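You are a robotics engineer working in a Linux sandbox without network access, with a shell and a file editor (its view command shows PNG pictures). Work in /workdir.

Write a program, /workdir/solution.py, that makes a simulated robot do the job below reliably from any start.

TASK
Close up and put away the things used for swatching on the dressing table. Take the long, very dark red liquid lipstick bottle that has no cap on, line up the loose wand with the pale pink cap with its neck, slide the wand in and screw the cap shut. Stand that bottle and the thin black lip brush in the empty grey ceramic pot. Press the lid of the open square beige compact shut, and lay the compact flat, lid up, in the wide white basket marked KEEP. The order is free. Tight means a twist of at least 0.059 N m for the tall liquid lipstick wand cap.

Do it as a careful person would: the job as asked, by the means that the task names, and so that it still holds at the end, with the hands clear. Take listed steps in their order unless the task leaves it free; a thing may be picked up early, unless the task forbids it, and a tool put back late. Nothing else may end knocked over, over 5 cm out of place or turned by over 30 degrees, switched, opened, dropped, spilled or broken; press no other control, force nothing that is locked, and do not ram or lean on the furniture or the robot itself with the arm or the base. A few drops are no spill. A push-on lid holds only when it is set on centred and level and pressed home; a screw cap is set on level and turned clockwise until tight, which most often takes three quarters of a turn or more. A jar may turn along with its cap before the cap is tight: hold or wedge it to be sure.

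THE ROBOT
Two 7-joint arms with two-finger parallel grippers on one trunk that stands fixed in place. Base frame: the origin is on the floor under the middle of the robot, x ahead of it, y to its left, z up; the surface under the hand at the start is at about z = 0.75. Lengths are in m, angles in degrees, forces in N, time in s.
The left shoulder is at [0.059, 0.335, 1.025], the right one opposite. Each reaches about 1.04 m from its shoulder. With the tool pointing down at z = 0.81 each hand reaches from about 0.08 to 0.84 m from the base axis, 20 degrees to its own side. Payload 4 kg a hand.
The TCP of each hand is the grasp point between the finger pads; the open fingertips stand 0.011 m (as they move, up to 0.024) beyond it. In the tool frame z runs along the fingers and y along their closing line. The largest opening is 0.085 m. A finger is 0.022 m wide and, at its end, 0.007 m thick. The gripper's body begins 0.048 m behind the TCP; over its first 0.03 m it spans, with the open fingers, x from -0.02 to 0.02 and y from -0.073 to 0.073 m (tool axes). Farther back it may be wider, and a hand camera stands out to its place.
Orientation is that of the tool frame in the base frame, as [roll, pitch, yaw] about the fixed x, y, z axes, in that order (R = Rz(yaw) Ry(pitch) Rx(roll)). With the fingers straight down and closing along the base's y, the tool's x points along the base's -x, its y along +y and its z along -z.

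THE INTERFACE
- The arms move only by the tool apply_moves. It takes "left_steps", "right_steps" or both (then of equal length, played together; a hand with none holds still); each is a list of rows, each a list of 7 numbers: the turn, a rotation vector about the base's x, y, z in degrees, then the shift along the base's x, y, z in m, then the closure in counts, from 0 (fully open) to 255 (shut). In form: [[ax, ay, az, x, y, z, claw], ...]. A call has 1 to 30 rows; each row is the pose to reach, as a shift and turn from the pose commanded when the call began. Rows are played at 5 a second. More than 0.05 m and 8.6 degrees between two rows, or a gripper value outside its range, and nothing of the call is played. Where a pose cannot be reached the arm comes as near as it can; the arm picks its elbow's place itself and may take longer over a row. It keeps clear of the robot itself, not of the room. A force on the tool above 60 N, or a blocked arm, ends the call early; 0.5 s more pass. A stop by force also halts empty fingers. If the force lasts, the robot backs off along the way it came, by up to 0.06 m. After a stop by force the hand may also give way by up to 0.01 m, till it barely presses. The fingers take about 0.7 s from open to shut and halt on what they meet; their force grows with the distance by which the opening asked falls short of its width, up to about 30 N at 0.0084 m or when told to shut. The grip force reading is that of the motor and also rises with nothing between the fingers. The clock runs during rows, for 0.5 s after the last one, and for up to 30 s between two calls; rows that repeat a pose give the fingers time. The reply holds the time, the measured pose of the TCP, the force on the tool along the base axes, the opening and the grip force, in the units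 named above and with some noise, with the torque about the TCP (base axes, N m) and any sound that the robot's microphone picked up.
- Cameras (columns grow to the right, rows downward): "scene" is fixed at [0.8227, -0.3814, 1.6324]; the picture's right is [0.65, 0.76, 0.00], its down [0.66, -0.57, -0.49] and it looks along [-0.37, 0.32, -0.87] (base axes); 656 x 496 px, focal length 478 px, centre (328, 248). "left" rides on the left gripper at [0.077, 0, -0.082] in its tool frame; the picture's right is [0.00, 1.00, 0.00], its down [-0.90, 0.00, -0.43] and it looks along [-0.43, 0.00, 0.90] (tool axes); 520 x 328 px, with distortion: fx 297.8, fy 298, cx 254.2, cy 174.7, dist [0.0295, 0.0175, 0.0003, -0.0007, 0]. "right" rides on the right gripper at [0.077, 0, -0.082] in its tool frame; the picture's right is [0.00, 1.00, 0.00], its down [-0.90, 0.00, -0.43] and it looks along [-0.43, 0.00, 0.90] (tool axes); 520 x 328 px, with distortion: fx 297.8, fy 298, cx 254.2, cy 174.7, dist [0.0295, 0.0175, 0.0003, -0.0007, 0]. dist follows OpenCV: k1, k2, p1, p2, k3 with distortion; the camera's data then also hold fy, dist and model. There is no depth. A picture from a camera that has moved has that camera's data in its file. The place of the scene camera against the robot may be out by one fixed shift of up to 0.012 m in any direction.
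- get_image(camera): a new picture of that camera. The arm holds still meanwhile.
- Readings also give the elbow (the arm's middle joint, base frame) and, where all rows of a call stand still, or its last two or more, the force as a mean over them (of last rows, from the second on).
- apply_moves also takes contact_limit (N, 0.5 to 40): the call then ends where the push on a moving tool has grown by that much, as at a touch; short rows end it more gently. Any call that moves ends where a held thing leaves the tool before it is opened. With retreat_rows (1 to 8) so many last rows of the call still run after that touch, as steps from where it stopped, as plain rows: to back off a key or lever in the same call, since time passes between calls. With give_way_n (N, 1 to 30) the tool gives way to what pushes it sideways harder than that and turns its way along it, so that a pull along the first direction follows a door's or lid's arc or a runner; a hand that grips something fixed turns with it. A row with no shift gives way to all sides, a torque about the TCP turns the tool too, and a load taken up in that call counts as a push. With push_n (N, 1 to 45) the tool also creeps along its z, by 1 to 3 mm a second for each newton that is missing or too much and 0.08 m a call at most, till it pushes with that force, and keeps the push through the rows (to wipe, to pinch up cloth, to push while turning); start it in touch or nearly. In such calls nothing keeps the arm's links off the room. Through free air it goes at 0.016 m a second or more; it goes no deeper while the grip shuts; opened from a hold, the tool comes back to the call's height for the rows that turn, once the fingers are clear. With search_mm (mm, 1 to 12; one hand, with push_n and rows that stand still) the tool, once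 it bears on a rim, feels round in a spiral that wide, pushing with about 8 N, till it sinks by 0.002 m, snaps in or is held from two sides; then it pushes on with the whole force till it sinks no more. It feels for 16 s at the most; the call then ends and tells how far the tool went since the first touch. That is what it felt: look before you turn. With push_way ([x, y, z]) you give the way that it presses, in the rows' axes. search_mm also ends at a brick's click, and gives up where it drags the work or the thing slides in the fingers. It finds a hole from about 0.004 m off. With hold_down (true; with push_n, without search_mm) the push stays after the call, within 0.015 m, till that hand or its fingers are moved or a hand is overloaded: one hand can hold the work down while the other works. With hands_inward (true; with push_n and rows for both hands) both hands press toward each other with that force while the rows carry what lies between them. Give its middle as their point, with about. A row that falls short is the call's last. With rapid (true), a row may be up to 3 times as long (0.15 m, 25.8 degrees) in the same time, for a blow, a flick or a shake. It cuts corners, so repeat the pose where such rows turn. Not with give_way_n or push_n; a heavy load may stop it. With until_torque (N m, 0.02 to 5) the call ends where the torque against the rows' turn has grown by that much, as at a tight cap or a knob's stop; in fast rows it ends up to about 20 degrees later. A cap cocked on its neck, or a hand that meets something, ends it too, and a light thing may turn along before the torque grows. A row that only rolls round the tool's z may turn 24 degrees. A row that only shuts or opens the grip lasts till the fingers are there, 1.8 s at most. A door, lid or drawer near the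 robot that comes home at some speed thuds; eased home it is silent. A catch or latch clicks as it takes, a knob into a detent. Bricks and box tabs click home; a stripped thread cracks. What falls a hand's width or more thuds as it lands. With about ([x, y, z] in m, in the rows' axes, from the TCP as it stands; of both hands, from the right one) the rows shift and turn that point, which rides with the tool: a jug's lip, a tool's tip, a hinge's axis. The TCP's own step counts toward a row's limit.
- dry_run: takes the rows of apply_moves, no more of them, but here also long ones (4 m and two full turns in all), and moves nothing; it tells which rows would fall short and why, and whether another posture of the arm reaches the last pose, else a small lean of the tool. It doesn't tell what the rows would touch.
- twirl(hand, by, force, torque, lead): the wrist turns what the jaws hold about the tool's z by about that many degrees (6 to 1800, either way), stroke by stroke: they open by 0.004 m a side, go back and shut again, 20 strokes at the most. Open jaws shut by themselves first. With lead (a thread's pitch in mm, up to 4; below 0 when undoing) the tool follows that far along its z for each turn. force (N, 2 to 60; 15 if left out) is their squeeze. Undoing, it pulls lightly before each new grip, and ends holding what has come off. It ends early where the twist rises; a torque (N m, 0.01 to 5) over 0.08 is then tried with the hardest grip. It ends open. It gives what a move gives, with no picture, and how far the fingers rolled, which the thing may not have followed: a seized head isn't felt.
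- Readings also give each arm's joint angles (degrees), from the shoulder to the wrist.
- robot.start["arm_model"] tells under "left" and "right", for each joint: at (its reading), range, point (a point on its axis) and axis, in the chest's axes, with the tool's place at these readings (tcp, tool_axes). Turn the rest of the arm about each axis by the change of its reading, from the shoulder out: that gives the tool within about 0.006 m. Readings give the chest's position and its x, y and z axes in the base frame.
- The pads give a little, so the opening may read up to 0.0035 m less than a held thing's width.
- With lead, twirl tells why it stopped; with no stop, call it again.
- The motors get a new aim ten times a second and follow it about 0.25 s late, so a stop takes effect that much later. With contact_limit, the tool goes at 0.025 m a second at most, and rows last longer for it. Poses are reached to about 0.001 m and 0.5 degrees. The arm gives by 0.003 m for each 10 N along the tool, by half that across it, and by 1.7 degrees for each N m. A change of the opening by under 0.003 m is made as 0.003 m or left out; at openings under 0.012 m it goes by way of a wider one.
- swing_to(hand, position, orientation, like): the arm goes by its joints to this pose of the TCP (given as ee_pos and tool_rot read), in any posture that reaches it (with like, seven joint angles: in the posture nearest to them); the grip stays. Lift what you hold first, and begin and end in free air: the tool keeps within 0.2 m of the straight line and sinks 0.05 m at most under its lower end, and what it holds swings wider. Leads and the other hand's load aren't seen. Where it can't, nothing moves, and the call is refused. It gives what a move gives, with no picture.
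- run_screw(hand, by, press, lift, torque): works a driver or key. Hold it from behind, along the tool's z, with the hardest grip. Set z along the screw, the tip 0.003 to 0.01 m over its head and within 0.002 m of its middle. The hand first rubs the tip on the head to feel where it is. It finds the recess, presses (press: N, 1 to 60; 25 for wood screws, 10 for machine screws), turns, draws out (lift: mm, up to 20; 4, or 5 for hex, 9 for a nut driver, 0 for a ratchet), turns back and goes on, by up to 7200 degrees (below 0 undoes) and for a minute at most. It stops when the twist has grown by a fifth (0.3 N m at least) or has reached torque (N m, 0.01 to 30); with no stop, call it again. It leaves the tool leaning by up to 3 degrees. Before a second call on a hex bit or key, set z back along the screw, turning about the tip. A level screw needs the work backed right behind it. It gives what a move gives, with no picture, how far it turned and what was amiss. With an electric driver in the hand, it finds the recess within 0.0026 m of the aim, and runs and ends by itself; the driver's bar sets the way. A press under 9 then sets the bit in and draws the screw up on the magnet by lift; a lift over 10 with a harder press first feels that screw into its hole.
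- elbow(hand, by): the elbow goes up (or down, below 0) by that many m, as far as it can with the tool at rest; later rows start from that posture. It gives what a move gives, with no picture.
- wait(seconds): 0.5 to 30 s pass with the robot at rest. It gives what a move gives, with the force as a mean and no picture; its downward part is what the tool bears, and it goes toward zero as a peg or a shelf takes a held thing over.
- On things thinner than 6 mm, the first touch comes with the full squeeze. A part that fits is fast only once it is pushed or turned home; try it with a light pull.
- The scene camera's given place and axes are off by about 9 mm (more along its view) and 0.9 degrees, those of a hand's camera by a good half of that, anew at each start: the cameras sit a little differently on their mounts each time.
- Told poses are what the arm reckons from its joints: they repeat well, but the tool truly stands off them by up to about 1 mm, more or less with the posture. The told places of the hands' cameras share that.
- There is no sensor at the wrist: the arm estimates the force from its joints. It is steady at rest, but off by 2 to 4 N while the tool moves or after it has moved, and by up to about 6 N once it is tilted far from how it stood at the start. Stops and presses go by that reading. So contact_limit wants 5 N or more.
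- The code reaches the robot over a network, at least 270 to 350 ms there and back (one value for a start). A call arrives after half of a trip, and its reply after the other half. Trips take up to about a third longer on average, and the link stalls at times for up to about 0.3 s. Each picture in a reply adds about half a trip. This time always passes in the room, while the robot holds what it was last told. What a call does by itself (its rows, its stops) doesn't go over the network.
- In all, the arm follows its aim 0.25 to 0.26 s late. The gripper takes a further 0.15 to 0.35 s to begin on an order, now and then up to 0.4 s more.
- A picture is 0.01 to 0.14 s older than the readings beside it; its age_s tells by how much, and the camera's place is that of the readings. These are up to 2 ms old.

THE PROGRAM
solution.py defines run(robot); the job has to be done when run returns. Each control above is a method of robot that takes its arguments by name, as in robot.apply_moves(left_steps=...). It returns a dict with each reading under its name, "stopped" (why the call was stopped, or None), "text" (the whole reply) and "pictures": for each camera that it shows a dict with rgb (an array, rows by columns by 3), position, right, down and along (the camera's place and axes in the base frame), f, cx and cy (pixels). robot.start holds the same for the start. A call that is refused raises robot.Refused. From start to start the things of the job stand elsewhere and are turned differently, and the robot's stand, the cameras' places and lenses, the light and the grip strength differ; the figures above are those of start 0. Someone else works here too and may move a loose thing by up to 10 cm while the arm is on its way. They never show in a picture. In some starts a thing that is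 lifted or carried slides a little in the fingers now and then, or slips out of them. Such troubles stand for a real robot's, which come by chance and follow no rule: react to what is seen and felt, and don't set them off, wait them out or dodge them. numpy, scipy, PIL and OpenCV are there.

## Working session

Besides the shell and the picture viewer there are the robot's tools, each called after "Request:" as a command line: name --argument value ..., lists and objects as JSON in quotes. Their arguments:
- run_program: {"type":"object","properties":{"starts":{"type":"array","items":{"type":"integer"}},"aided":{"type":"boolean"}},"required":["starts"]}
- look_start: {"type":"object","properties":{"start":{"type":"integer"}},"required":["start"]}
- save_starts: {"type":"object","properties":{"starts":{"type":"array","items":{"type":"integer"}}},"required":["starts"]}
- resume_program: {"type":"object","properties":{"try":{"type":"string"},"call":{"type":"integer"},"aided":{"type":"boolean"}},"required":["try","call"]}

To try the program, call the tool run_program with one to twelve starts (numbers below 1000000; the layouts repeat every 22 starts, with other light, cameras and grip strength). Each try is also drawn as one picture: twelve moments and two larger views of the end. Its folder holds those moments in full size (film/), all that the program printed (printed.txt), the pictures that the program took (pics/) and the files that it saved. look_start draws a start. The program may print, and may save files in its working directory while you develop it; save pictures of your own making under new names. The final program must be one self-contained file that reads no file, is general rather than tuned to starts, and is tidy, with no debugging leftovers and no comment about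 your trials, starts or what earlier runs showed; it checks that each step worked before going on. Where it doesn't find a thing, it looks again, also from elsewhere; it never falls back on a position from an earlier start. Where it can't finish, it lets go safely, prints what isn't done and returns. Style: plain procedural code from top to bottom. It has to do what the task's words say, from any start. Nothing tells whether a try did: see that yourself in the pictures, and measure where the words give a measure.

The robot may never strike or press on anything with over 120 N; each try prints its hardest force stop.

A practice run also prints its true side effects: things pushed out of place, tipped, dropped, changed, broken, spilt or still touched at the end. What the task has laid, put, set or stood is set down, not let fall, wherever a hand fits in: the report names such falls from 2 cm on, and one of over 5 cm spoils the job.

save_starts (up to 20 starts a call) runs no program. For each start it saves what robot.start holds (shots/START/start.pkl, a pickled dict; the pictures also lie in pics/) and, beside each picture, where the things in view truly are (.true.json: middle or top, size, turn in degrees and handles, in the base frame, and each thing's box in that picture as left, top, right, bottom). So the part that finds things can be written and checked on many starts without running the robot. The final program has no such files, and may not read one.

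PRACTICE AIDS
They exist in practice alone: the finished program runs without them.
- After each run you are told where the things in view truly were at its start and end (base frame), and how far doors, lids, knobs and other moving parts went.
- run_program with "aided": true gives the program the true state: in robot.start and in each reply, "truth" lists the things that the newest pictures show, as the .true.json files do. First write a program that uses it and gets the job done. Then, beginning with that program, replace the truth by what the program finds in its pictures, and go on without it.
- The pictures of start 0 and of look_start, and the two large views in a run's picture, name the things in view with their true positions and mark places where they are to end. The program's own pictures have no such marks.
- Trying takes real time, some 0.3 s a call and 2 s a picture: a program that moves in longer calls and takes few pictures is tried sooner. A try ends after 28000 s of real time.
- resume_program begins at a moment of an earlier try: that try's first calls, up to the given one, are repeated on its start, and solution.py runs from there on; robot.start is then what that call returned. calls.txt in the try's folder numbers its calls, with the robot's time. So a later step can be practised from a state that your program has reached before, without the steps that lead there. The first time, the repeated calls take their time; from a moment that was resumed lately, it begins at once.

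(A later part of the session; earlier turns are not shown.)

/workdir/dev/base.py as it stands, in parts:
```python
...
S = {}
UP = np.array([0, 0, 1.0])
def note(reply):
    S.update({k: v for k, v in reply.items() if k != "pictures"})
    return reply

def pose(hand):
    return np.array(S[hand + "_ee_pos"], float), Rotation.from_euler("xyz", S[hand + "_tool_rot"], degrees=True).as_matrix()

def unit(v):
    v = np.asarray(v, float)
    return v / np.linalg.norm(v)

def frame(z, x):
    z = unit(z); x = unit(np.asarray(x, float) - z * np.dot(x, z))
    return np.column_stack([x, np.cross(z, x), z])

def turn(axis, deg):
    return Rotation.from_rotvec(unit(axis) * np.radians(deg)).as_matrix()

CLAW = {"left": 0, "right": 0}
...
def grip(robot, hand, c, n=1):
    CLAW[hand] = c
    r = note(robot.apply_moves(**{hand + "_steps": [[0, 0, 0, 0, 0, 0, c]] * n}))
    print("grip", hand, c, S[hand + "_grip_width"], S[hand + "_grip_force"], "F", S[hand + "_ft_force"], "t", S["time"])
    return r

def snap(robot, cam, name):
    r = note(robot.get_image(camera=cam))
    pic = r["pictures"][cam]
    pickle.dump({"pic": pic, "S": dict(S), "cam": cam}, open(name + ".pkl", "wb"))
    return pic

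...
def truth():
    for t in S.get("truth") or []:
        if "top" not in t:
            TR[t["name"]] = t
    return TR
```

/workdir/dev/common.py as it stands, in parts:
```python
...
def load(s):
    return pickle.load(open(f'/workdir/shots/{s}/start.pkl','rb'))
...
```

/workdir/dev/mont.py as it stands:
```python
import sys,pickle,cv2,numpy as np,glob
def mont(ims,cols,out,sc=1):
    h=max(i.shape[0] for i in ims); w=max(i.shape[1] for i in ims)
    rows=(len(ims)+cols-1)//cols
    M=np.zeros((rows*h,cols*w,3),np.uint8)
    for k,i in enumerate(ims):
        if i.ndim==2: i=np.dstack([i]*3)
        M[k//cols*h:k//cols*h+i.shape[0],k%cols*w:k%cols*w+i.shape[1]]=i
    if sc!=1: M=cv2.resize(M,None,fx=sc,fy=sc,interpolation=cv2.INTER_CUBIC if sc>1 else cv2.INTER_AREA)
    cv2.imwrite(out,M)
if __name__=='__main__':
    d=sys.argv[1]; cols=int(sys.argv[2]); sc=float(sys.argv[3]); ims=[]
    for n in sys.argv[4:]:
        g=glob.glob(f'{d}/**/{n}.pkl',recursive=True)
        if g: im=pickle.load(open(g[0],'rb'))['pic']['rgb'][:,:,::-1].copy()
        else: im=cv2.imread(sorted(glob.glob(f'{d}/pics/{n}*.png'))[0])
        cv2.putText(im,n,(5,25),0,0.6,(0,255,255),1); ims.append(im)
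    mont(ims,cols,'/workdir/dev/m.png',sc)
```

View /workdir/dev/m.png

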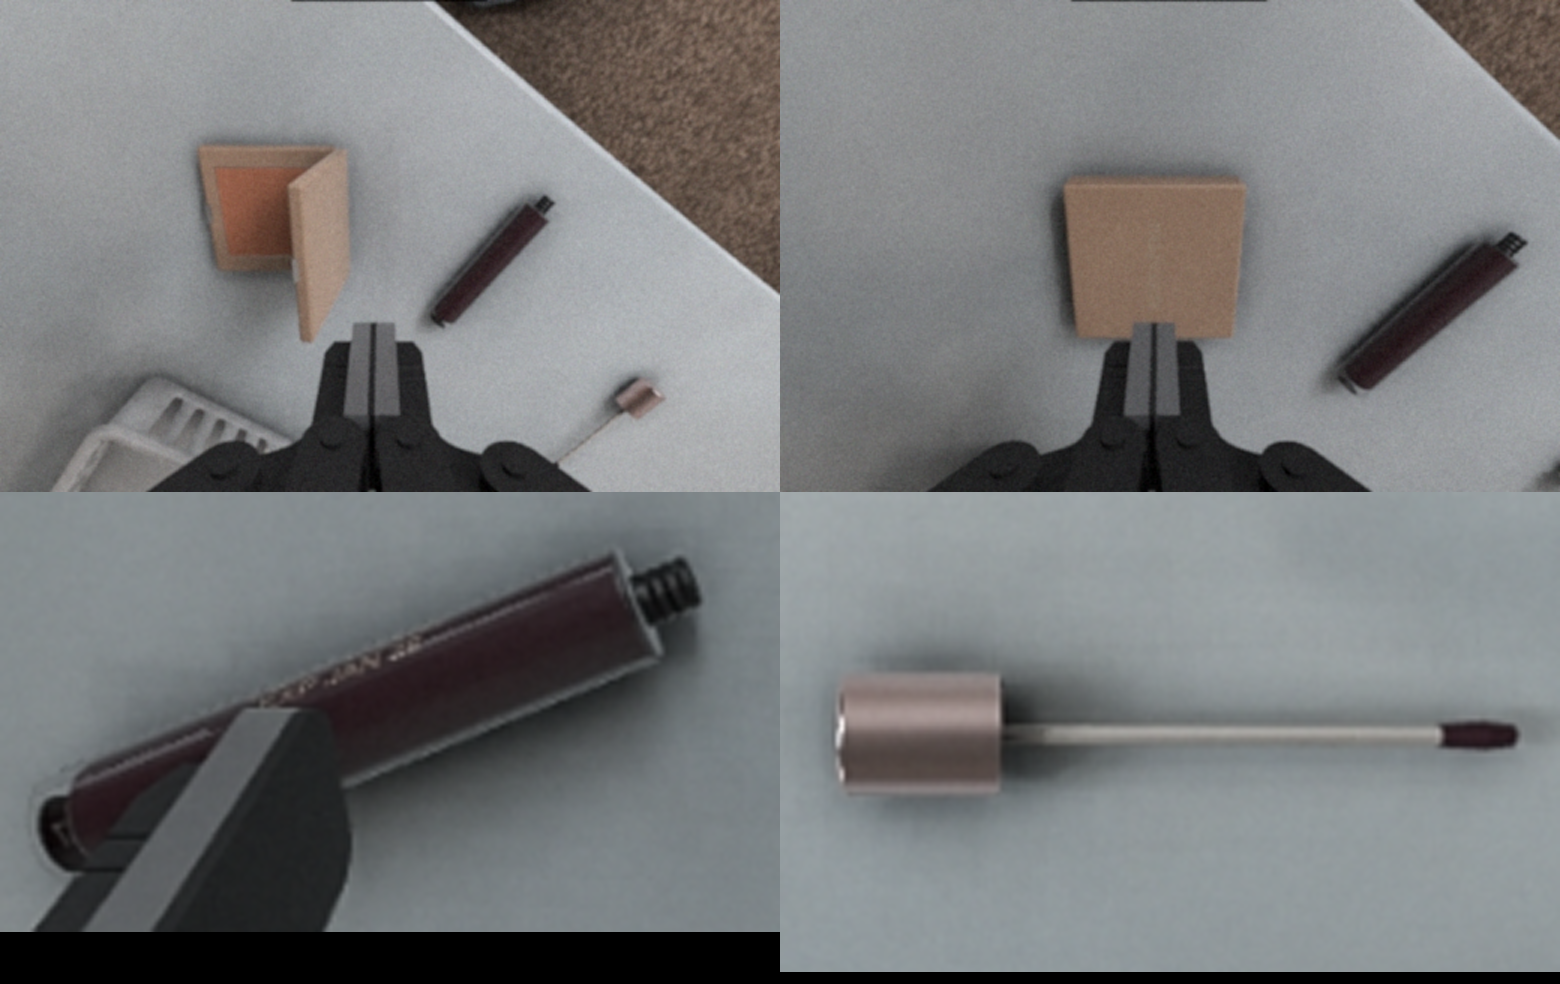

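```bash
cd /workdir; cat >> dev/base.py <<'E'

def extra(r):
    return {k: v for k, v in r.items() if k not in ("text", "pictures", "truth", "time", "stopped") and not any(s in k for s in ("ee_pos", "tool_rot", "ft_", "grip_", "joint", "elbow", "chest", "stopped in"))}

def course(start, goal, wind=0, step=0.04):
    (p0, R0), (p1, R1) = start, goal
    lean = Rotation.align_vectors([R1[:, 2]], [R0[:, 2]])[0]
    roll = Rotation.from_matrix((lean.as_matrix() @ R0).T @ R1).as_rotvec()[2]
    roll -= wind * np.copysign(2 * np.pi, roll)
    n = int(np.ceil(max(1, np.linalg.norm(p1 - p0) / step, np.degrees(np.hypot(lean.magnitude(), roll)) / 8)))
    return [(p0 + (p1 - p0) * t, (lean ** t).as_matrix() @ R0 @ turn(UP, np.degrees(roll) * t)) for t in np.arange(1, n + 1) / n]

def rows(start, poses, claw):
    return [[*Rotation.from_matrix(R @ start[1].T).as_rotvec(degrees=True).tolist(), *(p - start[0]).tolist(), claw] for p, R in poses]

def reaches(robot, hand, poses):
    few = poses[::-1][::len(poses) // 29 + 1][::-1]
    r = robot.dry_run(**{hand + "_steps": rows(pose(hand), few, CLAW[hand])})
    ok = hand + " hand would fall short" not in r
    if not ok: print("  dry:", r["text"][:250])
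    return ok

def report(tag, hand, r, p=None, R=None):
    p1, R1 = pose(hand)
    print(tag, hand, np.round(p1, 4), "" if p is None else np.round((p1 - p) * 1000, 1), "" if R is None else round(np.degrees(Rotation.from_matrix(R @ R1.T).magnitude()), 2), (r["stopped"] or "")[:70], "F", S[hand + "_ft_force"], "T", S[hand + "_ft_torque"], "w", S[hand + "_grip_width"], S[hand + "_grip_force"], [int(a) for a in S[hand + "_joint angles"]], "t", S["time"], extra(r) or "")

def move(robot, hand, p, R=None, step=0.04, **kw):
    start = pose(hand); p = np.asarray(p, float); R = start[1] if R is None else R
    poses = course(start, (p, R), 0, step)
    if Rotation.from_matrix(R @ start[1].T).magnitude() > 0.1 and not reaches(robot, hand, poses):
        other = course(start, (p, R), 1, step)
        if reaches(robot, hand, other): poses = other
    for k in range(0, len(poses), 30):
        r = note(robot.apply_moves(**{hand + "_steps": rows(start, poses[k:k + 30], CLAW[hand])}, **kw))
        if r["stopped"]: break
        start = poses[k:k + 30][-1]
    report("move", hand, r, p, R)
    return r

def claw(w):
    return int(np.clip(round(255 * (1 - w / 0.085)), 0, 255))

def pick(robot, hand, point, along, tilt, opening=0.035):
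    t = np.radians(tilt)
    R = frame(-np.cos(t) * UP + np.sin(t) * along, along)
    p = point - along * 0.0136 * np.sin(t)
    p[2] = 0.75 + 0.0232 * np.cos(t) + 0.011 * abs(np.sin(t))
    CLAW[hand] = claw(opening)
    move(robot, hand, p + 0.1 * UP, R)
    move(robot, hand, p + 0.025 * UP, R); snap(robot, hand, f"pre_{hand}_{int(S['time'])}")
    move(robot, hand, p + 0.005 * UP, R)
    move(robot, hand, p - 0.005 * UP, R, step=0.002, contact_limit=5)
    move(robot, hand, pose(hand)[0] + 0.0017 * UP, R)
    grip(robot, hand, 255)
    p, R = pose(hand)
    held = R.T @ (point - p), R.T @ along
    held[0][1] = 0; held[1][1] = 0
    snap(robot, hand, f"got_{hand}_{int(S['time'])}")
    move(robot, hand, p + 0.08 * UP, R, step=0.02)
    return held

def holding(held, point, along, radial):
    local = frame(held[1], [0, 0, -1]); R = frame(along, radial) @ local.T
    return point - R @ held[0], R
E
cat > dev/e3.py <<'E'
def run(robot):
    note(robot.start)
    T = dict(truth()); X = np.array([1.0, 0, 0])
    w = np.array(T["tall liquid lipstick wand cap"]["centre"]); b = np.array(T["tall liquid lipstick"]["centre"]); w[2] = b[2] = 0.7585
    hw = pick(robot, "left", w - X * 0.036, X, 30)
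    move(robot, "left", [0.45, 0.32, 0.9])
    hb = pick(robot, "right", b + X * 0.006, -X, 0)
    print(hw, hb)
    e, az = np.radians([45, 140]); u = np.array([np.cos(e) * np.cos(az), np.cos(e) * np.sin(az), np.sin(e)]); n = unit(UP - u * u[2])
    rL, rR = turn(u, 55) @ n, turn(u, -35) @ n
    N = np.array([0.48, -0.08, 0.85])
    move(robot, "right", *holding(hb, N - 0.052 * u, u, rR))
    def wand_at(gap, **kw):
        return move(robot, "left", *holding(hw, N + (0.083 + gap) * u, -u, rL), **kw)
    for gap in (0.03, 0.012, 0.004):
        wand_at(gap); wand_at(gap)
        snap(robot, "left", f"L{int(gap*1000)}"); snap(robot, "right", f"R{int(gap*1000)}")
    snap(robot, "scene", "S4")
    print(truth()["tall liquid lipstick wand cap"], truth()["tall liquid lipstick"])
    wand_at(-0.012, step=0.002, contact_limit=5)
    snap(robot, "left", f"Lin"); snap(robot, "right", f"Rin")
    wand_at(-0.085, step=0.004, contact_limit=6)
    snap(robot, "left", f"Lend"); snap(robot, "right", f"Rend"); snap(robot, "scene", "Send")
    p, R = pose("left"); print("depth", (p + R @ hw[0] - N) @ u - 0.083)
    print(truth()["tall liquid lipstick wand cap"], truth()["tall liquid lipstick"])
E
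cat dev/base.py dev/e3.py > solution.py
```

```text
(no output)
```

Request:
run_program --starts '[22]' --aided true

```text
start 22: the program ran to its end; ended at 69 s after 73 calls; force stops 0; side effects: liquid is still touched; picture: runs/005_start22/film.png
truly, at the start (base frame, m): lip brush middle [0.403, -0.23, 0.753], turned -90.0 degrees; brush pot top [0.732, -0.295, 0.754], turned 94.0 degrees; tall liquid lipstick middle [0.434, 0.1, 0.758], turned -90.0 degrees; blush compact lid middle [0.584, 0.016, 0.793], turned to 80.0 degrees (shut 0.0, open 135.0); blush compact middle [0.553, 0.01, 0.754], turned -78.0 degrees; keep basket top [0.698, 0.1, 0.752], turned -90.0 degrees; tall liquid lipstick wand cap middle [0.485, 0.24, 0.758], turned -90.0 degrees; brush pot middle [0.732, -0.295, 0.792], turned 94.0 degrees; cooler door middle [0.787, -0.365, 0.88], turned to 0.0 degrees (shut 0.0, open 115.0); keep basket middle [0.698, 0.1, 0.778], turned -90.0 degrees; round liquid lipstick middle [0.646, 0.399, 0.758], turned -139.0 degrees
truly, at the end (base frame, m): lip brush middle [0.403, -0.23, 0.753], turned -90.0 degrees; brush pot top [0.732, -0.295, 0.754], turned 94.0 degrees; tall liquid lipstick middle [0.505, -0.1, 0.817], turned -156.0 degrees; blush compact lid middle [0.584, 0.016, 0.793], turned to 80.0 degrees (shut 0.0, open 135.0); blush compact middle [0.553, 0.01, 0.754], turned -78.0 degrees; keep basket top [0.698, 0.1, 0.752], turned -90.0 degrees; tall liquid lipstick wand cap middle [0.485, 0.24, 0.758], turned -90.0 degrees; brush pot middle [0.732, -0.295, 0.792], turned 94.0 degrees; keep basket middle [0.698, 0.1, 0.778], turned -90.0 degrees; parcel scale tare button middle [0.829, -0.08,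 0.769], slid to -0.0 (shut 0.0, open 0.002); desk calendar middle [0.87, -0.205, 0.785], turned -90.0 degrees; cooler door middle [0.787, -0.365, 0.88], turned to 0.0 degrees (shut 0.0, open 115.0); round liquid lipstick middle [0.646, 0.399, 0.758], turned -139.0 degrees; round liquid lipstick wand cap middle [0.66, 0.382, 0.758], turned -139.0 degrees; parcel scale middle [0.915, -0.025, 0.759], turned -90.0 degrees; swatch tile middle [0.785, 0.293, 0.753], turned 0.0 degrees
truly, parts that move: blush compact lid turns from 0 (shut) to 135 (open) degrees: 80 at the start, 80 to 80 on the way, 80 at the end; cooler door turns from 0 (shut) to 115 (open) degrees: 0 at the start, 0 to 0 on the way, 0 at the end; lipstick carton flap turns from 0 (shut) to 170 (open) degrees: -0 at the start, -0 to -0 on the way, -0 at the end; lipstick carton flap turns from 0 (shut) to 170 (open) degrees: -0 at the start, -0 to -0 on the way, -0 at the end; lipstick twist barrel turns from 0 (shut) to 360 (open) degrees: -0 at the start, -0 to -0 on the way, -0 at the end; parcel scale tare button slides from 0 (shut) to 2 (open) mm: -0 at the start, -0 to -0 on the way, -0 at the end
[  29.9  136.9 -103.5] 74.94  F [-0.8, 1.1, 0.6] T [-0.28, -0.11, 0.09] w 0.0 21.3 [-17, 74, -125, 120, 76, 116, 175] t 55.4 {'left hand out of reach, approached as far as the arm can': 'row 1 (row 1: joint 6, 7 at its end (1 is at the shoulder); short by 0.016 m and 7.0 degrees)'}
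{'name': 'tall liquid lipstick wand cap', 'centre': [0.485, 0.24, 0.758], 'size': [0.017, 0.017, 0.094], 'yaw': -90.0, 'tilt': 90, 'foot_top_z': [0.75, 0.767]} {'name': 'tall liquid lipstick', 'centre': [0.505, -0.1, 0.817], 'size': [0.017, 0.017, 0.092], 'yaw': -156.0, 'tilt': 45, 'foot_top_z': [0.776, 0.858]}
  dry: left hand would fall short: row 1, 2, 3, 4, 5, 6, 7, 8, 9, 10, 11, 12, 13, 14, 15, 16, 17, 18, 19, 20, 21, 22 (row 1: joint 6, 7 at its end (1 is at the shoulder); short by 0.004 m and 2.0 degrees; another posture of the arm reaches the last pose)
  dry: left hand would fall short: row 14, 15, 16, 17, 18, 19, 20, 21, 22 (row 14: joint 6, 7 at its end (1 is at the shoulder); short by 0.005 m and 170.0 degrees; another posture of the arm reaches the last pose)
move left [0.4095 0.1894 0.9646] [ 12.3 132.8 -87.6] 71.25  F [-1.1, 1.8, -0.4] T [-0.26, -0.13, 0.05] w 0.0 21.8 [-15, 75, -127, 122, 76, 117, 175] t 62.8 {'left hand out of reach, approached as far as the arm can': 'row 4 (row 4: joint 6, 7 at its end (1 is at the shoulder); short by 0.004 m and 2.0 degrees)'}
  dry: left hand would fall short: row 2, 3, 4, 5, 6, 7, 8, 9, 10, 11, 12, 13, 14, 15, 16, 17, 18, 19, 20, 21, 22 (row 2: joint 6, 7 at its end (1 is at the shoulder); short by 0.009 m and 4.0 degrees; another posture of the arm reaches the last pose)
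  dry: left hand would fall short: row 14, 15, 16, 17, 18, 19, 20, 21, 22 (row 14: joint 6, 7 at its end (1 is at the shoulder); short by 0.004 m and 173.0 degrees; another posture of the arm reaches the last pose)
move left [0.4067 0.1824 0.9638] [-30.  159.  -36.8] 69.78  F [-2.1, 2.4, 0.4] T [-0.21, -0.32, 0.0] w 0.0 21.7 [-14, 75, -128, 123, 76, 117, 175] t 67.2 {'left hand out of reach, approached as far as the arm can': 'row 2 (row 2: joint 6, 7 at its end (1 is at the shoulder); short by 0.005 m and 2.0 degrees)'}
depth 0.0017274230542213137
{'name': 'tall liquid lipstick wand cap', 'centre': [0.485, 0.24, 0.758], 'size': [0.017, 0.017, 0.094], 'yaw': -90.0, 'tilt': 90, 'foot_top_z': [0.75, 0.767]} {'name': 'tall liquid lipstick', 'centre': [0.505, -0.1, 0.817], 'size': [0.017, 0.017, 0.092], 'yaw': -156.0, 'tilt': 45, 'foot_top_z': [0.776, 0.857]}
```

```bash
cd /workdir; D=$(ls -d runs/* | tail -1); cut -c1-330 $D/printed.txt | head -20; python3 dev/mont.py $D 3 1.2 L12 L4 Lend R12 R4 Rend; tail -3 $D/calls.txt
```

```text
  dry: left hand would fall short: row 13, 14, 15, 16, 17, 18, 19, 20, 21, 22, 23 (row 13: joint 6, 7 at its end (1 is at the shoulder); short by 0.007 m and 6.0 degrees; another posture of the arm reaches the last pose)
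  dry: left hand would fall short: row 23 (row 23: joint 6, 7 at its end (1 is at the shoulder); short by 0.002 m and 77.0 degrees; another posture of the arm reaches the last pose)
move left [0.4366 0.1994 0.9653] [ -5.6 -40.6  89.7] 85.28  F [-1.4, 1.3, 0.7] T [-0.31, -0.11, -0.05] w 0.0355 0.0 [-18, 75, -124, 115, 77, 117, 175] t 4.7 {'left hand out of reach, approached as far as the arm can': 'row 13 (row 13: joint 6, 7 at its end (1 is at the shoulder); short by 0.007 m and 6.0 degrees)'}
  dry: left hand would fall short: row 1, 2, 3, 4, 5, 6, 7, 8, 9, 10, 11 (row 1: joint 6, 7 at its end (1 is at the shoulder); short by 0.014 m and 7.0 degrees; another posture of the arm reaches the last pose)
  dry: left hand would fall short: row 12, 13, 14, 15, 16, 17, 18 (row 12: joint 6, 7 at its end (1 is at the shoulder); short by 0.005 m and 177.0 degrees; another posture of the arm reaches the last pose)
move left [0.4366 0.1995 0.964 ] [ -5.6 -40.5 163.4] 84.87  F [-1.0, 0.5, 0.9] T [-0.13, -0.13, 0.01] w 0.0355 0.0 [-18, 76, -124, 115, 77, 117, 175] t 6.5 {'left hand out of reach, approached as far as the arm can': 'row 1 (row 1: joint 6, 7 at its end (1 is at the shoulder); short by 0.014 m and 7.0 degrees)'}
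  dry: left hand would fall short: row 1, 2, 3, 4, 5, 6, 7, 8, 9, 10, 11 (row 1: joint 6, 7 at its end (1 is at the shoulder); short by 0.016 m and 7.0 degrees; another posture of the arm reaches the last pose)
  dry: left hand would fall short: row 12, 13, 14, 15, 16, 17, 18 (row 12: joint 7 at its end (1 is at the shoulder); short by 0.005 m and 177.0 degrees; another posture of the arm reaches the last pose)
move left [0.4354 0.1991 0.9631] [ -6.8 -40.9 182.5] 84.78  F [-0.4, 0.5, 0.9] T [-0.14, -0.09, 0.06] w 0.0355 0.2 [-18, 76, -124, 115, 77, 117, 175] t 9.0 {'left hand out of reach, approached as far as the arm can': 'row 1 (row 1: joint 6, 7 at its end (1 is at the shoulder); short by 0.016 m and 7.0 degrees)'}
  dry: left hand would fall short: row 1, 2, 3, 4, 5, 6, 7, 8, 9, 10, 11, 12, 13, 14, 15, 16, 17, 18, 19, 20, 21, 22, 23, 24, 25 (row 1: joint 6, 7 at its end (1 is at the shoulder); short by 0.004 m and 2.0 degrees; another posture of the arm reaches the l
  dry: left hand would fall short: row 17, 18, 19, 20, 21, 22, 23, 24, 25 (row 17: joint 6, 7 at its end (1 is at the shoulder); short by 0.004 m and 172.0 degrees; another posture of the arm reaches the last pose)
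move left [0.4277 0.1992 0.949 ] [-14.5 -40.8 178.4] 80.25  F [-0.3, 0.9, 1.7] T [-0.15, 0.01, 0.09] w 0.0355 0.1 [-17, 76, -123, 119, 78, 116, 175] t 16.1 {'left hand out of reach, approached as far as the arm can': 'row 3 (row 3: joint 6, 7 at its end (1 is at the shoulder); short by 0.003 m and 1.0 degrees)'}
  dry: left hand would fall short: row 1, 2, 3, 4, 5, 6, 7, 8, 9, 10, 11 (row 1: joint 6, 7 at its end (1 is at the shoulder); short by 0.001 m and 7.0 degrees; another posture of the arm reaches the last pose)
  dry: left hand would fall short: row 12, 13, 14, 15, 16, 17, 18 (row 12: joint 6, 7 at its end (1 is at the shoulder); short by 0.001 m and 172.0 degrees; another posture of the arm reaches the last pose)
move left [0.427 0.199 0.948] [-0.7 -0.2 -2.7] 79.77  F [0.1, 1.0, 1.1] T [-0.12, 0.09, 0.01] w 0.0355 0.1 [-17, 76, -123, 120, 78, 116, 175] t 18.0 {'left hand out of reach, approached as far as the arm can': 'row 1 (row 1: joint 6, 7 at its end (1 is at the shoulder); short by 0.001 m and 7.0 degrees)'}
grip left 255 0.0 21.5 F [-0.1, 1.0, 1.0] t 19.8
move left [0.4248 0.198  0.9636] [ -2.3  -1.1 -64.3] 0.65  F [-1.0, 0.6, -0.4] T [-0.02, -0.07, 0.09] w 0.0 22.0 [-16, 74, -123, 118, 76, 117, 175] t 21.6 {'left hand out of reach, approached as far as the arm can': 'row 2 (row 2: joint 6, 7 at its end (1 is at the shoulder); short by 0.017 m and 0.0 degrees)'}
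move left [0.4252 0.2079 0.9575] [ -24.8 -112.1   57.5] 0.0  F [-0.4, -0.2, 1.4] T [0.18, -0.07, 0.08] w 0.0 21.9 [-18, 75, -124, 120, 77, 116, 175] t 22.8 {'left hand out of reach, approached as far as the arm can': 'row 1 (row 1: joint 6, 7 at its end (1 is at the shoulder); short by 0.024 m and 0.0 degrees)'}
move right [0.4407 0.1002 0.8738] [0.7 0.2 0.6] 0.28  F [-0.5, 0.8, 1.5] T [-0.12, -0.05, 0.12] w 0.0352 0.0 [27, 52, -44, 71, 35, 70, 107] t 26.4 
move right [0.4398 0.1005 0.7986] [-0.2  0.5  0.4] 0.24  F [-1.1, 0.3, 0.7] T [0.06, -0.09, 0.06] w 0.0352 0.0 [28, 57, -41, 75, 39, 61, 104] t 28.4 
71 67.6 s get_image
72 68.3 s get_image
73 68.9 s get_image
```

View /workdir/dev/m.png

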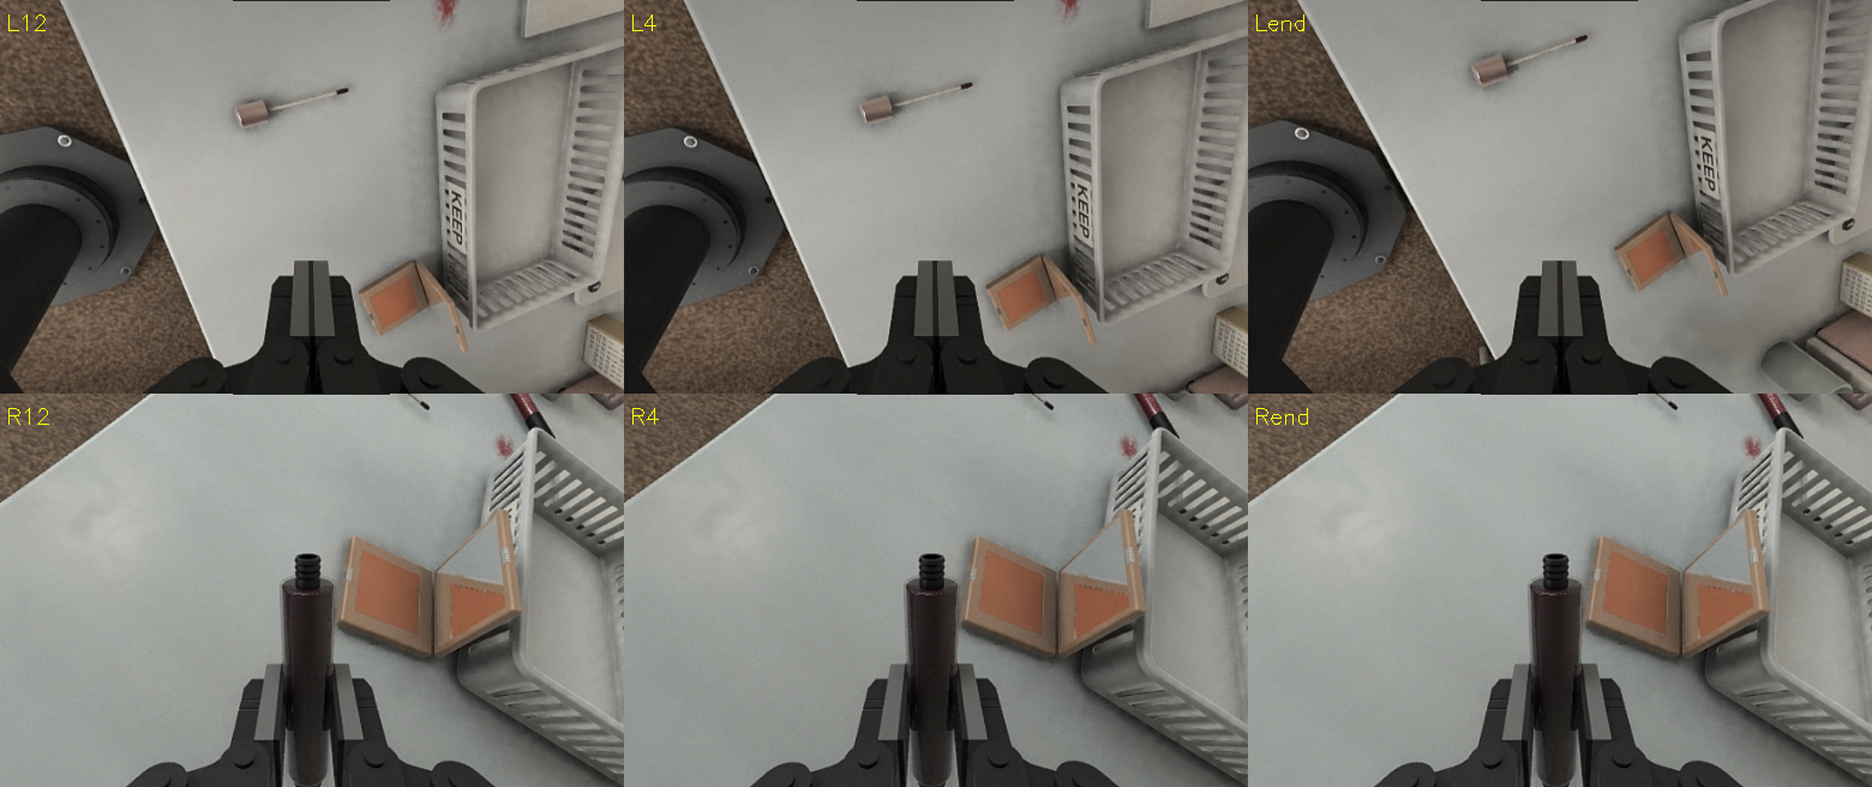

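```bash
cd /workdir; cat >> dev/base.py <<'E'

SIDE = {"left": 1, "right": -1}
def shoulder(hand): return np.array([0.059, 0.335 * SIDE[hand], 1.025])

def lean_and_yaw(hand, p, R):
    lean = Rotation.align_vectors([R[:, 2]], [-UP])[0]
    x = lean.inv().apply(R[:, 0])
    out = p - 0.15 * R[:, 2] - shoulder(hand)
    middle = np.degrees(np.arctan2(out[1], out[0])) - 25 * SIDE[hand]
    return lean.as_rotvec(), middle + (np.degrees(np.arctan2(x[1], x[0])) - middle + 180) % 360 - 180

def course(hand, start, goal, step=0.04):
    (l0, y0), (l1, y1) = lean_and_yaw(hand, *start), lean_and_yaw(hand, *goal)
    if abs(y1 - y0) > 340: y1 -= np.copysign(360, y1 - y0)
    n = int(np.ceil(max(1, np.linalg.norm(goal[0] - start[0]) / step, (np.degrees(np.linalg.norm(l1 - l0)) + abs(y1 - y0)) / 8)))
    D = frame(-UP, [1, 0, 0])
    return [(start[0] + (goal[0] - start[0]) * t, Rotation.from_rotvec(l0 + (l1 - l0) * t).as_matrix() @ turn(UP, y0 + (y1 - y0) * t) @ D) for t in np.arange(1, n + 1) / n]

def move(robot, hand, p, R=None, step=0.04, **kw):
    start = pose(hand); p = np.asarray(p, float); R = start[1] if R is None else R
    poses = course(hand, start, (p, R), step)
    for k in range(0, len(poses), 22):
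        r = note(robot.apply_moves(**{hand + "_steps": rows(start, poses[k:k + 22], CLAW[hand])}, **kw))
        if r["stopped"]: break
        start = poses[k:k + 22][-1]
    report("move", hand, r, p, R)
    return r
E
cat dev/base.py dev/e3.py > solution.py
```

```text
(no output)
```

Request:
run_program --starts '[22]' --aided true

```text
start 22: the program ran to its end; ended at 62 s after 41 calls; force stops 0; side effects: liquid is still touched; liquid/cap is still touched; picture: runs/006_start22/film.png
truly, at the start (base frame, m): lip brush middle [0.403, -0.23, 0.753], turned -90.0 degrees; brush pot top [0.732, -0.295, 0.754], turned 94.0 degrees; tall liquid lipstick middle [0.434, 0.1, 0.758], turned -90.0 degrees; blush compact lid middle [0.584, 0.016, 0.793], turned to 80.0 degrees (shut 0.0, open 135.0); blush compact middle [0.553, 0.01, 0.754], turned -78.0 degrees; keep basket top [0.698, 0.1, 0.752], turned -90.0 degrees; tall liquid lipstick wand cap middle [0.485, 0.24, 0.758], turned -90.0 degrees; brush pot middle [0.732, -0.295, 0.792], turned 94.0 degrees; cooler door middle [0.787, -0.365, 0.88], turned to 0.0 degrees (shut 0.0, open 115.0); keep basket middle [0.698, 0.1, 0.778], turned -90.0 degrees; round liquid lipstick middle [0.646, 0.399, 0.758], turned -139.0 degrees
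truly, at the end (base frame, m): lip brush middle [0.403, -0.23, 0.753], turned -90.0 degrees; tall liquid lipstick middle [0.507, -0.103, 0.816], turned -156.0 degrees; blush compact lid middle [0.584, 0.016, 0.793], turned to 80.0 degrees (shut 0.0, open 135.0); blush compact middle [0.553, 0.01, 0.754], turned -78.0 degrees; keep basket top [0.698, 0.1, 0.752], turned -90.0 degrees; tall liquid lipstick wand cap middle [0.498, -0.096, 0.827], turned -87.0 degrees; keep basket middle [0.698, 0.1, 0.778], turned -90.0 degrees; brush pot middle [0.732, -0.295, 0.792], turned 94.0 degrees; desk calendar middle [0.87, -0.205, 0.785], turned -90.0 degrees; cooler door middle [0.787, -0.365, 0.88], turned to 0.0 degrees (shut 0.0, open 115.0); parcel scale middle [0.915, -0.025, 0.759], turned -90.0 degrees
truly, parts that move: blush compact lid turns from 0 (shut) to 135 (open) degrees: 80 at the start, 80 to 80 on the way, 80 at the end; cooler door turns from 0 (shut) to 115 (open) degrees: 0 at the start, 0 to 0 on the way, 0 at the end; lipstick carton flap turns from 0 (shut) to 170 (open) degrees: -0 at the start, -0 to -0 on the way, -0 at the end; lipstick carton flap turns from 0 (shut) to 170 (open) degrees: -0 at the start, -0 to -0 on the way, -0 at the end; lipstick twist barrel turns from 0 (shut) to 360 (open) degrees: -0 at the start, -0 to -0 on the way, -0 at the end; lipstick carton flap turns from 0 (shut) to 170 (open) degrees: -0 at the start, -0 to -0 on the way, -0 at the end; parcel scale tare button slides from 0 (shut) to 2 (open) mm: -0 at the start, -0 to -0 on the way, -0 at the end
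4] t 30.6 
grip right 255 0.0168 26.7 F [-0.4, 2.6, 1.7] t 32.3
move right [0.44   0.0997 0.8537] [ 0.1 -0.1 -0.6] 0.14  F [0.0, 0.9, -1.4] T [-0.07, 0.03, 0.01] w 0.0168 27.0 [27, 53, -43, 73, 36, 67, 107] t 34.6 
(array([-0.00311193,  0.        ,  0.01837073]), array([0.86862622, 0.        , 0.49544045])) (array([-0.00010105,  0.        ,  0.0158    ]), array([9.99986292e-01, 0.00000000e+00, 6.41220635e-19]))
move right [ 0.5092 -0.1162  0.8231] [-0.1  0.2  0.6] 0.25  F [-0.8, 0.1, -1.2] T [0.24, -0.08, -0.33] w 0.0168 26.5 [-40, 75, -65, 99, 14, 36, 115] t 38.3 
move left [ 0.4304 -0.0189  0.9418] [0.4 0.4 0.3] 0.17  F [0.3, 0.8, 2.4] T [0.26, 0.03, -0.15] w 0.0168 26.5 [15, 42, -6, 81, -39, 77, 0] t 41.2 
move left [ 0.4293 -0.0201  0.9412] [-0.7 -0.8 -0.3] 0.13  F [0.4, 1.2, 2.0] T [0.31, 0.18, -0.05] w 0.0168 27.1 [15, 42, -6, 81, -39, 77, 0] t 42.4 
move left [ 0.4397 -0.0267  0.9289] [-0.   0.8  0.1] 0.48  F [0.6, 0.4, 2.8] T [0.34, 0.01, 0.04] w 0.0168 26.8 [16, 44, -6, 80, -39, 76, 0] t 44.8 
move left [ 0.4401 -0.0277  0.9283] [ 0.4 -0.2 -0.5] 0.19  F [0.6, -0.3, 1.7] T [0.54, 0.27, -0.15] w 0.0168 26.8 [16, 45, -6, 79, -39, 76, 0] t 46.0 
move left [ 0.444  -0.031   0.9231] [-0.1  0.1 -0. ] 0.09  F [0.1, -0.3, 3.6] T [0.6, 0.09, -0.02] w 0.0168 26.7 [16, 46, -6, 78, -39, 76, 0] t 48.1 
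move left [ 0.444  -0.0309  0.9234] [-0.1  0.2  0.3] 0.17  F [0.1, -0.3, 3.6] T [0.62, 0.09, -0.02] w 0.0168 26.6 [16, 45, -6, 78, -39, 76, 0] t 49.2 
{'name': 'tall liquid lipstick wand cap', 'centre': [0.453, -0.057, 0.887], 'size': [0.017, 0.017, 0.094], 'yaw': -86.0, 'tilt': 45, 'foot_top_z': [0.846, 0.928]} {'name': 'tall liquid lipstick', 'centre': [0.505, -0.1, 0.818], 'size': [0.017, 0.017, 0.092], 'yaw': -157.0, 'tilt': 45, 'foot_top_z': [0.777, 0.858]}
move left [ 0.4529 -0.0382  0.9121] [0.2 0.2 0.3] 0.51  F [-0.1, 1.8, 2.1] T [0.33, 0.15, -0.18] w 0.0168 27.0 [17, 48, -6, 76, -39, 76, 0] t 53.7 
move left [ 0.4899 -0.0704  0.8633] [-2.4  1.2  3.1] 0.13 stopped in row 19 (left hand): the force on the tool changed by as muc F [1.1, 0.2, 1.9] T [0.37, 0.33, -0.15] w 0.0168 26.9 [19, 57, -6, 65, -39, 76, -2] t 59.7 
depth -0.08100746731054201
{'name': 'tall liquid lipstick wand cap', 'centre': [0.498, -0.096, 0.827], 'size': [0.017, 0.017, 0.094], 'yaw': -87.0, 'tilt': 45, 'foot_top_z': [0.786, 0.869]} {'name': 'tall liquid lipstick', 'centre': [0.507, -0.103, 0.816], 'size': [0.017, 0.017, 0.092], 'yaw': -156.0, 'tilt': 45, 'foot_top_z': [0.775, 0.857]}
```

```bash
cd /workdir; D=$(ls -d runs/* | tail -1); cut -c1-250 $D/printed.txt | head -19; python3 dev/mont.py $D 3 1.2 L12 L4 Lend R12 R4 Rend; tail -3 $D/calls.txt
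```

```text
move left [0.4425 0.2404 0.8758] [0.3 0.4 0.2] 0.22  F [-0.9, 1.1, 2.1] T [-0.18, -0.08, -0.08] w 0.0355 0.0 [54, 18, 41, 140, 44, -4, -63] t 7.2 
move left [0.4421 0.2395 0.8002] [-0.1 -0.5 -0.4] 0.22  F [-1.3, 2.6, 1.1] T [-0.38, -0.12, -0.07] w 0.0355 0.0 [45, 34, 32, 144, 16, -24, -39] t 9.1 
move left [0.4418 0.2405 0.7809] [-0.4  0.5  0.3] 0.48  F [-1.3, 1.3, 2.0] T [-0.36, -0.06, 0.09] w 0.0355 0.1 [23, 36, 3, 145, -16, -31, -4] t 11.3 
move left [0.4422 0.2402 0.7747] [-0.   0.2  4.1] 0.4 stopped in row 6 (left hand): the force on the tool changed by as much F [-1.8, 2.5, 2.2] T [-0.15, -0.05, 0.02] w 0.0355 0.1 [23, 38, 3, 145, -15, -32, -5] t 13.5 
move left [0.4426 0.2401 0.776 ] [ 0.4 -0.1 -0.4] 0.46  F [-1.9, 0.8, 0.1] T [-0.07, -0.36, 0.12] w 0.0355 0.1 [24, 37, 3, 144, -17, -30, -5] t 14.6 
grip left 255 0.0168 26.6 F [-1.9, 0.8, 0.1] t 16.3
move left [0.4419 0.2391 0.857 ] [-0.7 -1.1  1. ] 0.1  F [-2.7, 2.2, -0.5] T [-0.22, -0.39, -0.08] w 0.0168 26.5 [37, 19, 19, 141, -26, -8, 6] t 18.6 
move left [0.4505 0.321  0.8999] [ 0.5  1.  -0.1] 0.1  F [-1.2, 0.7, -0.1] T [0.05, -0.17, 0.19] w 0.0168 27.0 [9, 10, 8, 138, -13, 1, 11] t 20.1 
move right [0.4408 0.0997 0.8739] [ 0.8 -0.3  0.7] 0.3  F [1.1, 1.9, 0.6] T [-0.22, 0.1, -0.11] w 0.0352 0.0 [27, 52, -44, 71, 35, 70, 107] t 23.8 
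move right [0.4394 0.1    0.7985] [-0.6  0.   0.3] 0.32  F [-1.0, 1.5, 0.7] T [-0.11, -0.2, -0.01] w 0.0352 0.2 [28, 57, -41, 75, 39, 61, 105] t 25.8 
move right [0.4399 0.1005 0.7772] [-0.1  0.5 -1. ] 0.22  F [-0.8, 1.1, 1.4] T [-0.06, -0.11, 0.05] w 0.0352 0.1 [28, 59, -40, 76, 40, 59, 104] t 27.4 
move right [0.4398 0.1003 0.7723] [-0.2  0.3  4.1] 0.2 stopped in row 5 (right hand): the force on the tool changed by as muc F [-0.9, 2.0, 2.8] T [-0.25, -0.09, 0.07] w 0.0352 0.1 [28, 59, -40, 76, 40, 58, 103] t 29.5 
move right [0.4399 0.0998 0.774 ] [ 0.1 -0.5  0. ] 0.3  F [-0.5, 2.4, 1.8] T [-0.27, -0.13, 0.02] w 0.0352 0.0 [28, 59, -40, 76, 40, 58, 104] t 30.6 
grip right 255 0.0168 26.7 F [-0.4, 2.6, 1.7] t 32.3
move right [0.44   0.0997 0.8537] [ 0.1 -0.1 -0.6] 0.14  F [0.0, 0.9, -1.4] T [-0.07, 0.03, 0.01] w 0.0168 27.0 [27, 53, -43, 73, 36, 67, 107] t 34.6 
(array([-0.00311193,  0.        ,  0.01837073]), array([0.86862622, 0.        , 0.49544045])) (array([-0.00010105,  0.        ,  0.0158    ]), array([9.99986292e-01, 0.00000000e+00, 6.41220635e-19]))
move right [ 0.5092 -0.1162  0.8231] [-0.1  0.2  0.6] 0.25  F [-0.8, 0.1, -1.2] T [0.24, -0.08, -0.33] w 0.0168 26.5 [-40, 75, -65, 99, 14, 36, 115] t 38.3 
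move left [ 0.4304 -0.0189  0.9418] [0.4 0.4 0.3] 0.17  F [0.3, 0.8, 2.4] T [0.26, 0.03, -0.15] w 0.0168 26.5 [15, 42, -6, 81, -39, 77, 0] t 41.2 
move left [ 0.4293 -0.0201  0.9412] [-0.7 -0.8 -0.3] 0.13  F [0.4, 1.2, 2.0] T [0.31, 0.18, -0.05] w 0.0168 27.1 [15, 42, -6, 81, -39, 77, 0] t 42.4 
39 60.1 s get_image
40 60.7 s get_image
41 61.4 s get_image
```

View /workdir/dev/m.png

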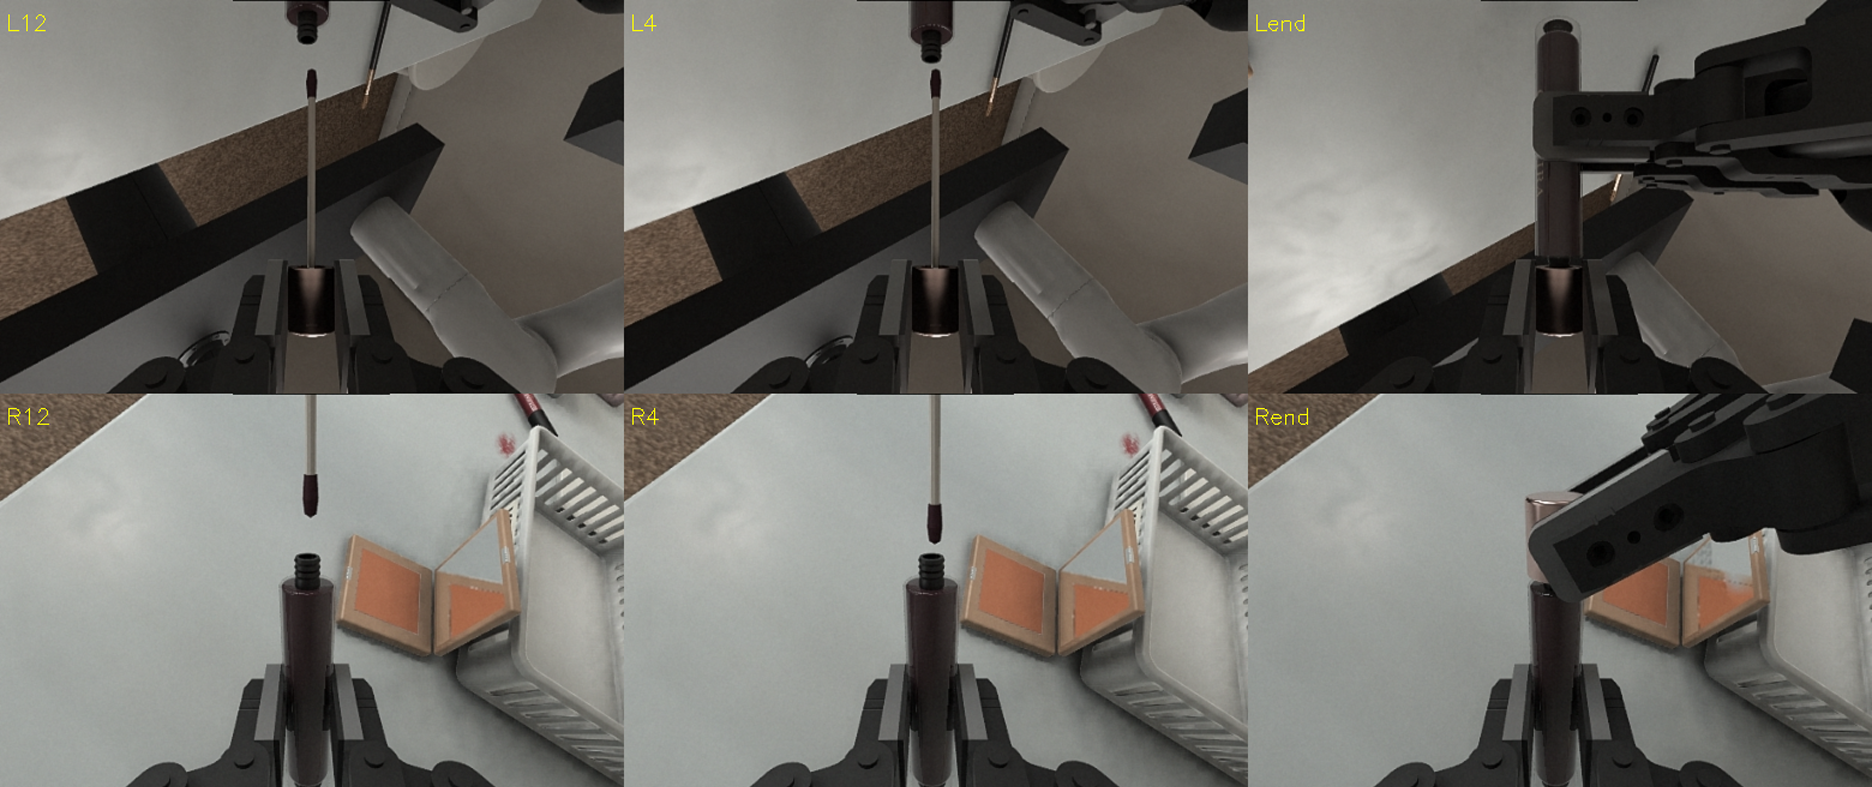

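```bash
cd /workdir; python3 - <<'E'
import pickle
for n in 'R30 R4 Rin Rend'.split():
    S=pickle.load(open(f'runs/006_start22/{n}.pkl','rb'))['S']
    print(n,S['right_ee_pos'],S['right_tool_rot'],S['right_ft_force'],S['right_ft_torque'],S['left_ee_pos'],S['left_ft_force'],S['left_ft_torque'])
E
cat > dev/e4.py <<'E'
def both(robot, tag, u, secs=1.0):
    note(robot.wait(seconds=secs))
    out = []
    for h in ("left", "right"):
        p, R = pose(h); F = np.array(S[h + "_ft_force"]); T = np.array(S[h + "_ft_torque"])
        out += [h, F, T, "ax F", round(F @ u, 2), "ax T", round(T @ u, 3)]
    t = truth(); a, b = t["tall liquid lipstick wand cap"], t["tall liquid lipstick"]
    print(tag, *out, "| cap", a["yaw"], a["tilt"], "bot", b["yaw"], b["tilt"], "d", round((np.array(a["centre"]) - b["centre"]) @ u, 4))

def run(robot):
    note(robot.start); CLAW.update(left=255, right=255)
    pr, Rr = pose("right"); u = Rr[:, 0]; N = pr + Rr @ [0.052, 0, 0.0165]
    pl, Rl = pose("left"); rL = unit(-Rl[:, 2] + u * (Rl[:, 2] @ u))
    both(robot, "held", u); both(robot, "held", u)
    grip(robot, "left", claw(0.035))
    both(robot, "open", u); snap(robot, "right", "R0")
    cap = pl + Rl @ [-0.0031, 0, 0.0184]
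    print("cap rel", Rr.T @ (cap - pr))
    move(robot, "left", pl + 0.035 * u, Rl); snap(robot, "right", "R1")
    R = frame(-u, rL)
    move(robot, "left", cap + 0.05 * u, R); snap(robot, "left", "L1")
    move(robot, "left", cap + 0.02 * u, R, step=0.01); snap(robot, "right", "R2"); snap(robot, "left", "L2")
    both(robot, "open", u)
    for k in range(5):
        r = note(robot.twirl(hand="left", by=180, force=15, lead=2.0, torque=0.075))
        report("twirl", "left", r); print(r["stopped"]); both(robot, "after", u)
        snap(robot, "right", f"T{k}")
E
cat dev/base.py dev/e4.py > solution.py
```

```text
R30 [0.5093, -0.1161, 0.8229] [145.3, -44.6, 139.8] [-1.2, 0.1, -0.9] [0.25, -0.05, -0.39] [0.4293, -0.0201, 0.9412] [0.4, 1.2, 2.0] [0.31, 0.18, -0.05]
R4 [0.5093, -0.1161, 0.8229] [145.3, -44.6, 139.8] [-1.4, 0.0, -1.1] [0.31, -0.04, -0.41] [0.444, -0.0309, 0.9234] [0.1, -0.3, 3.6] [0.62, 0.09, -0.02]
Rin [0.5093, -0.1163, 0.823] [145.3, -44.7, 139.9] [-1.3, -0.8, -1.0] [0.35, -0.04, -0.38] [0.4529, -0.0382, 0.9121] [-0.1, 1.8, 2.1] [0.33, 0.15, -0.18]
Rend [0.5115, -0.1194, 0.8209] [145.5, -44.3, 139.4] [-1.6, -1.0, -0.3] [0.22, -0.16, -0.44] [0.4899, -0.0704, 0.8633] [1.1, 0.2, 1.9] [0.37, 0.33, -0.15]
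```

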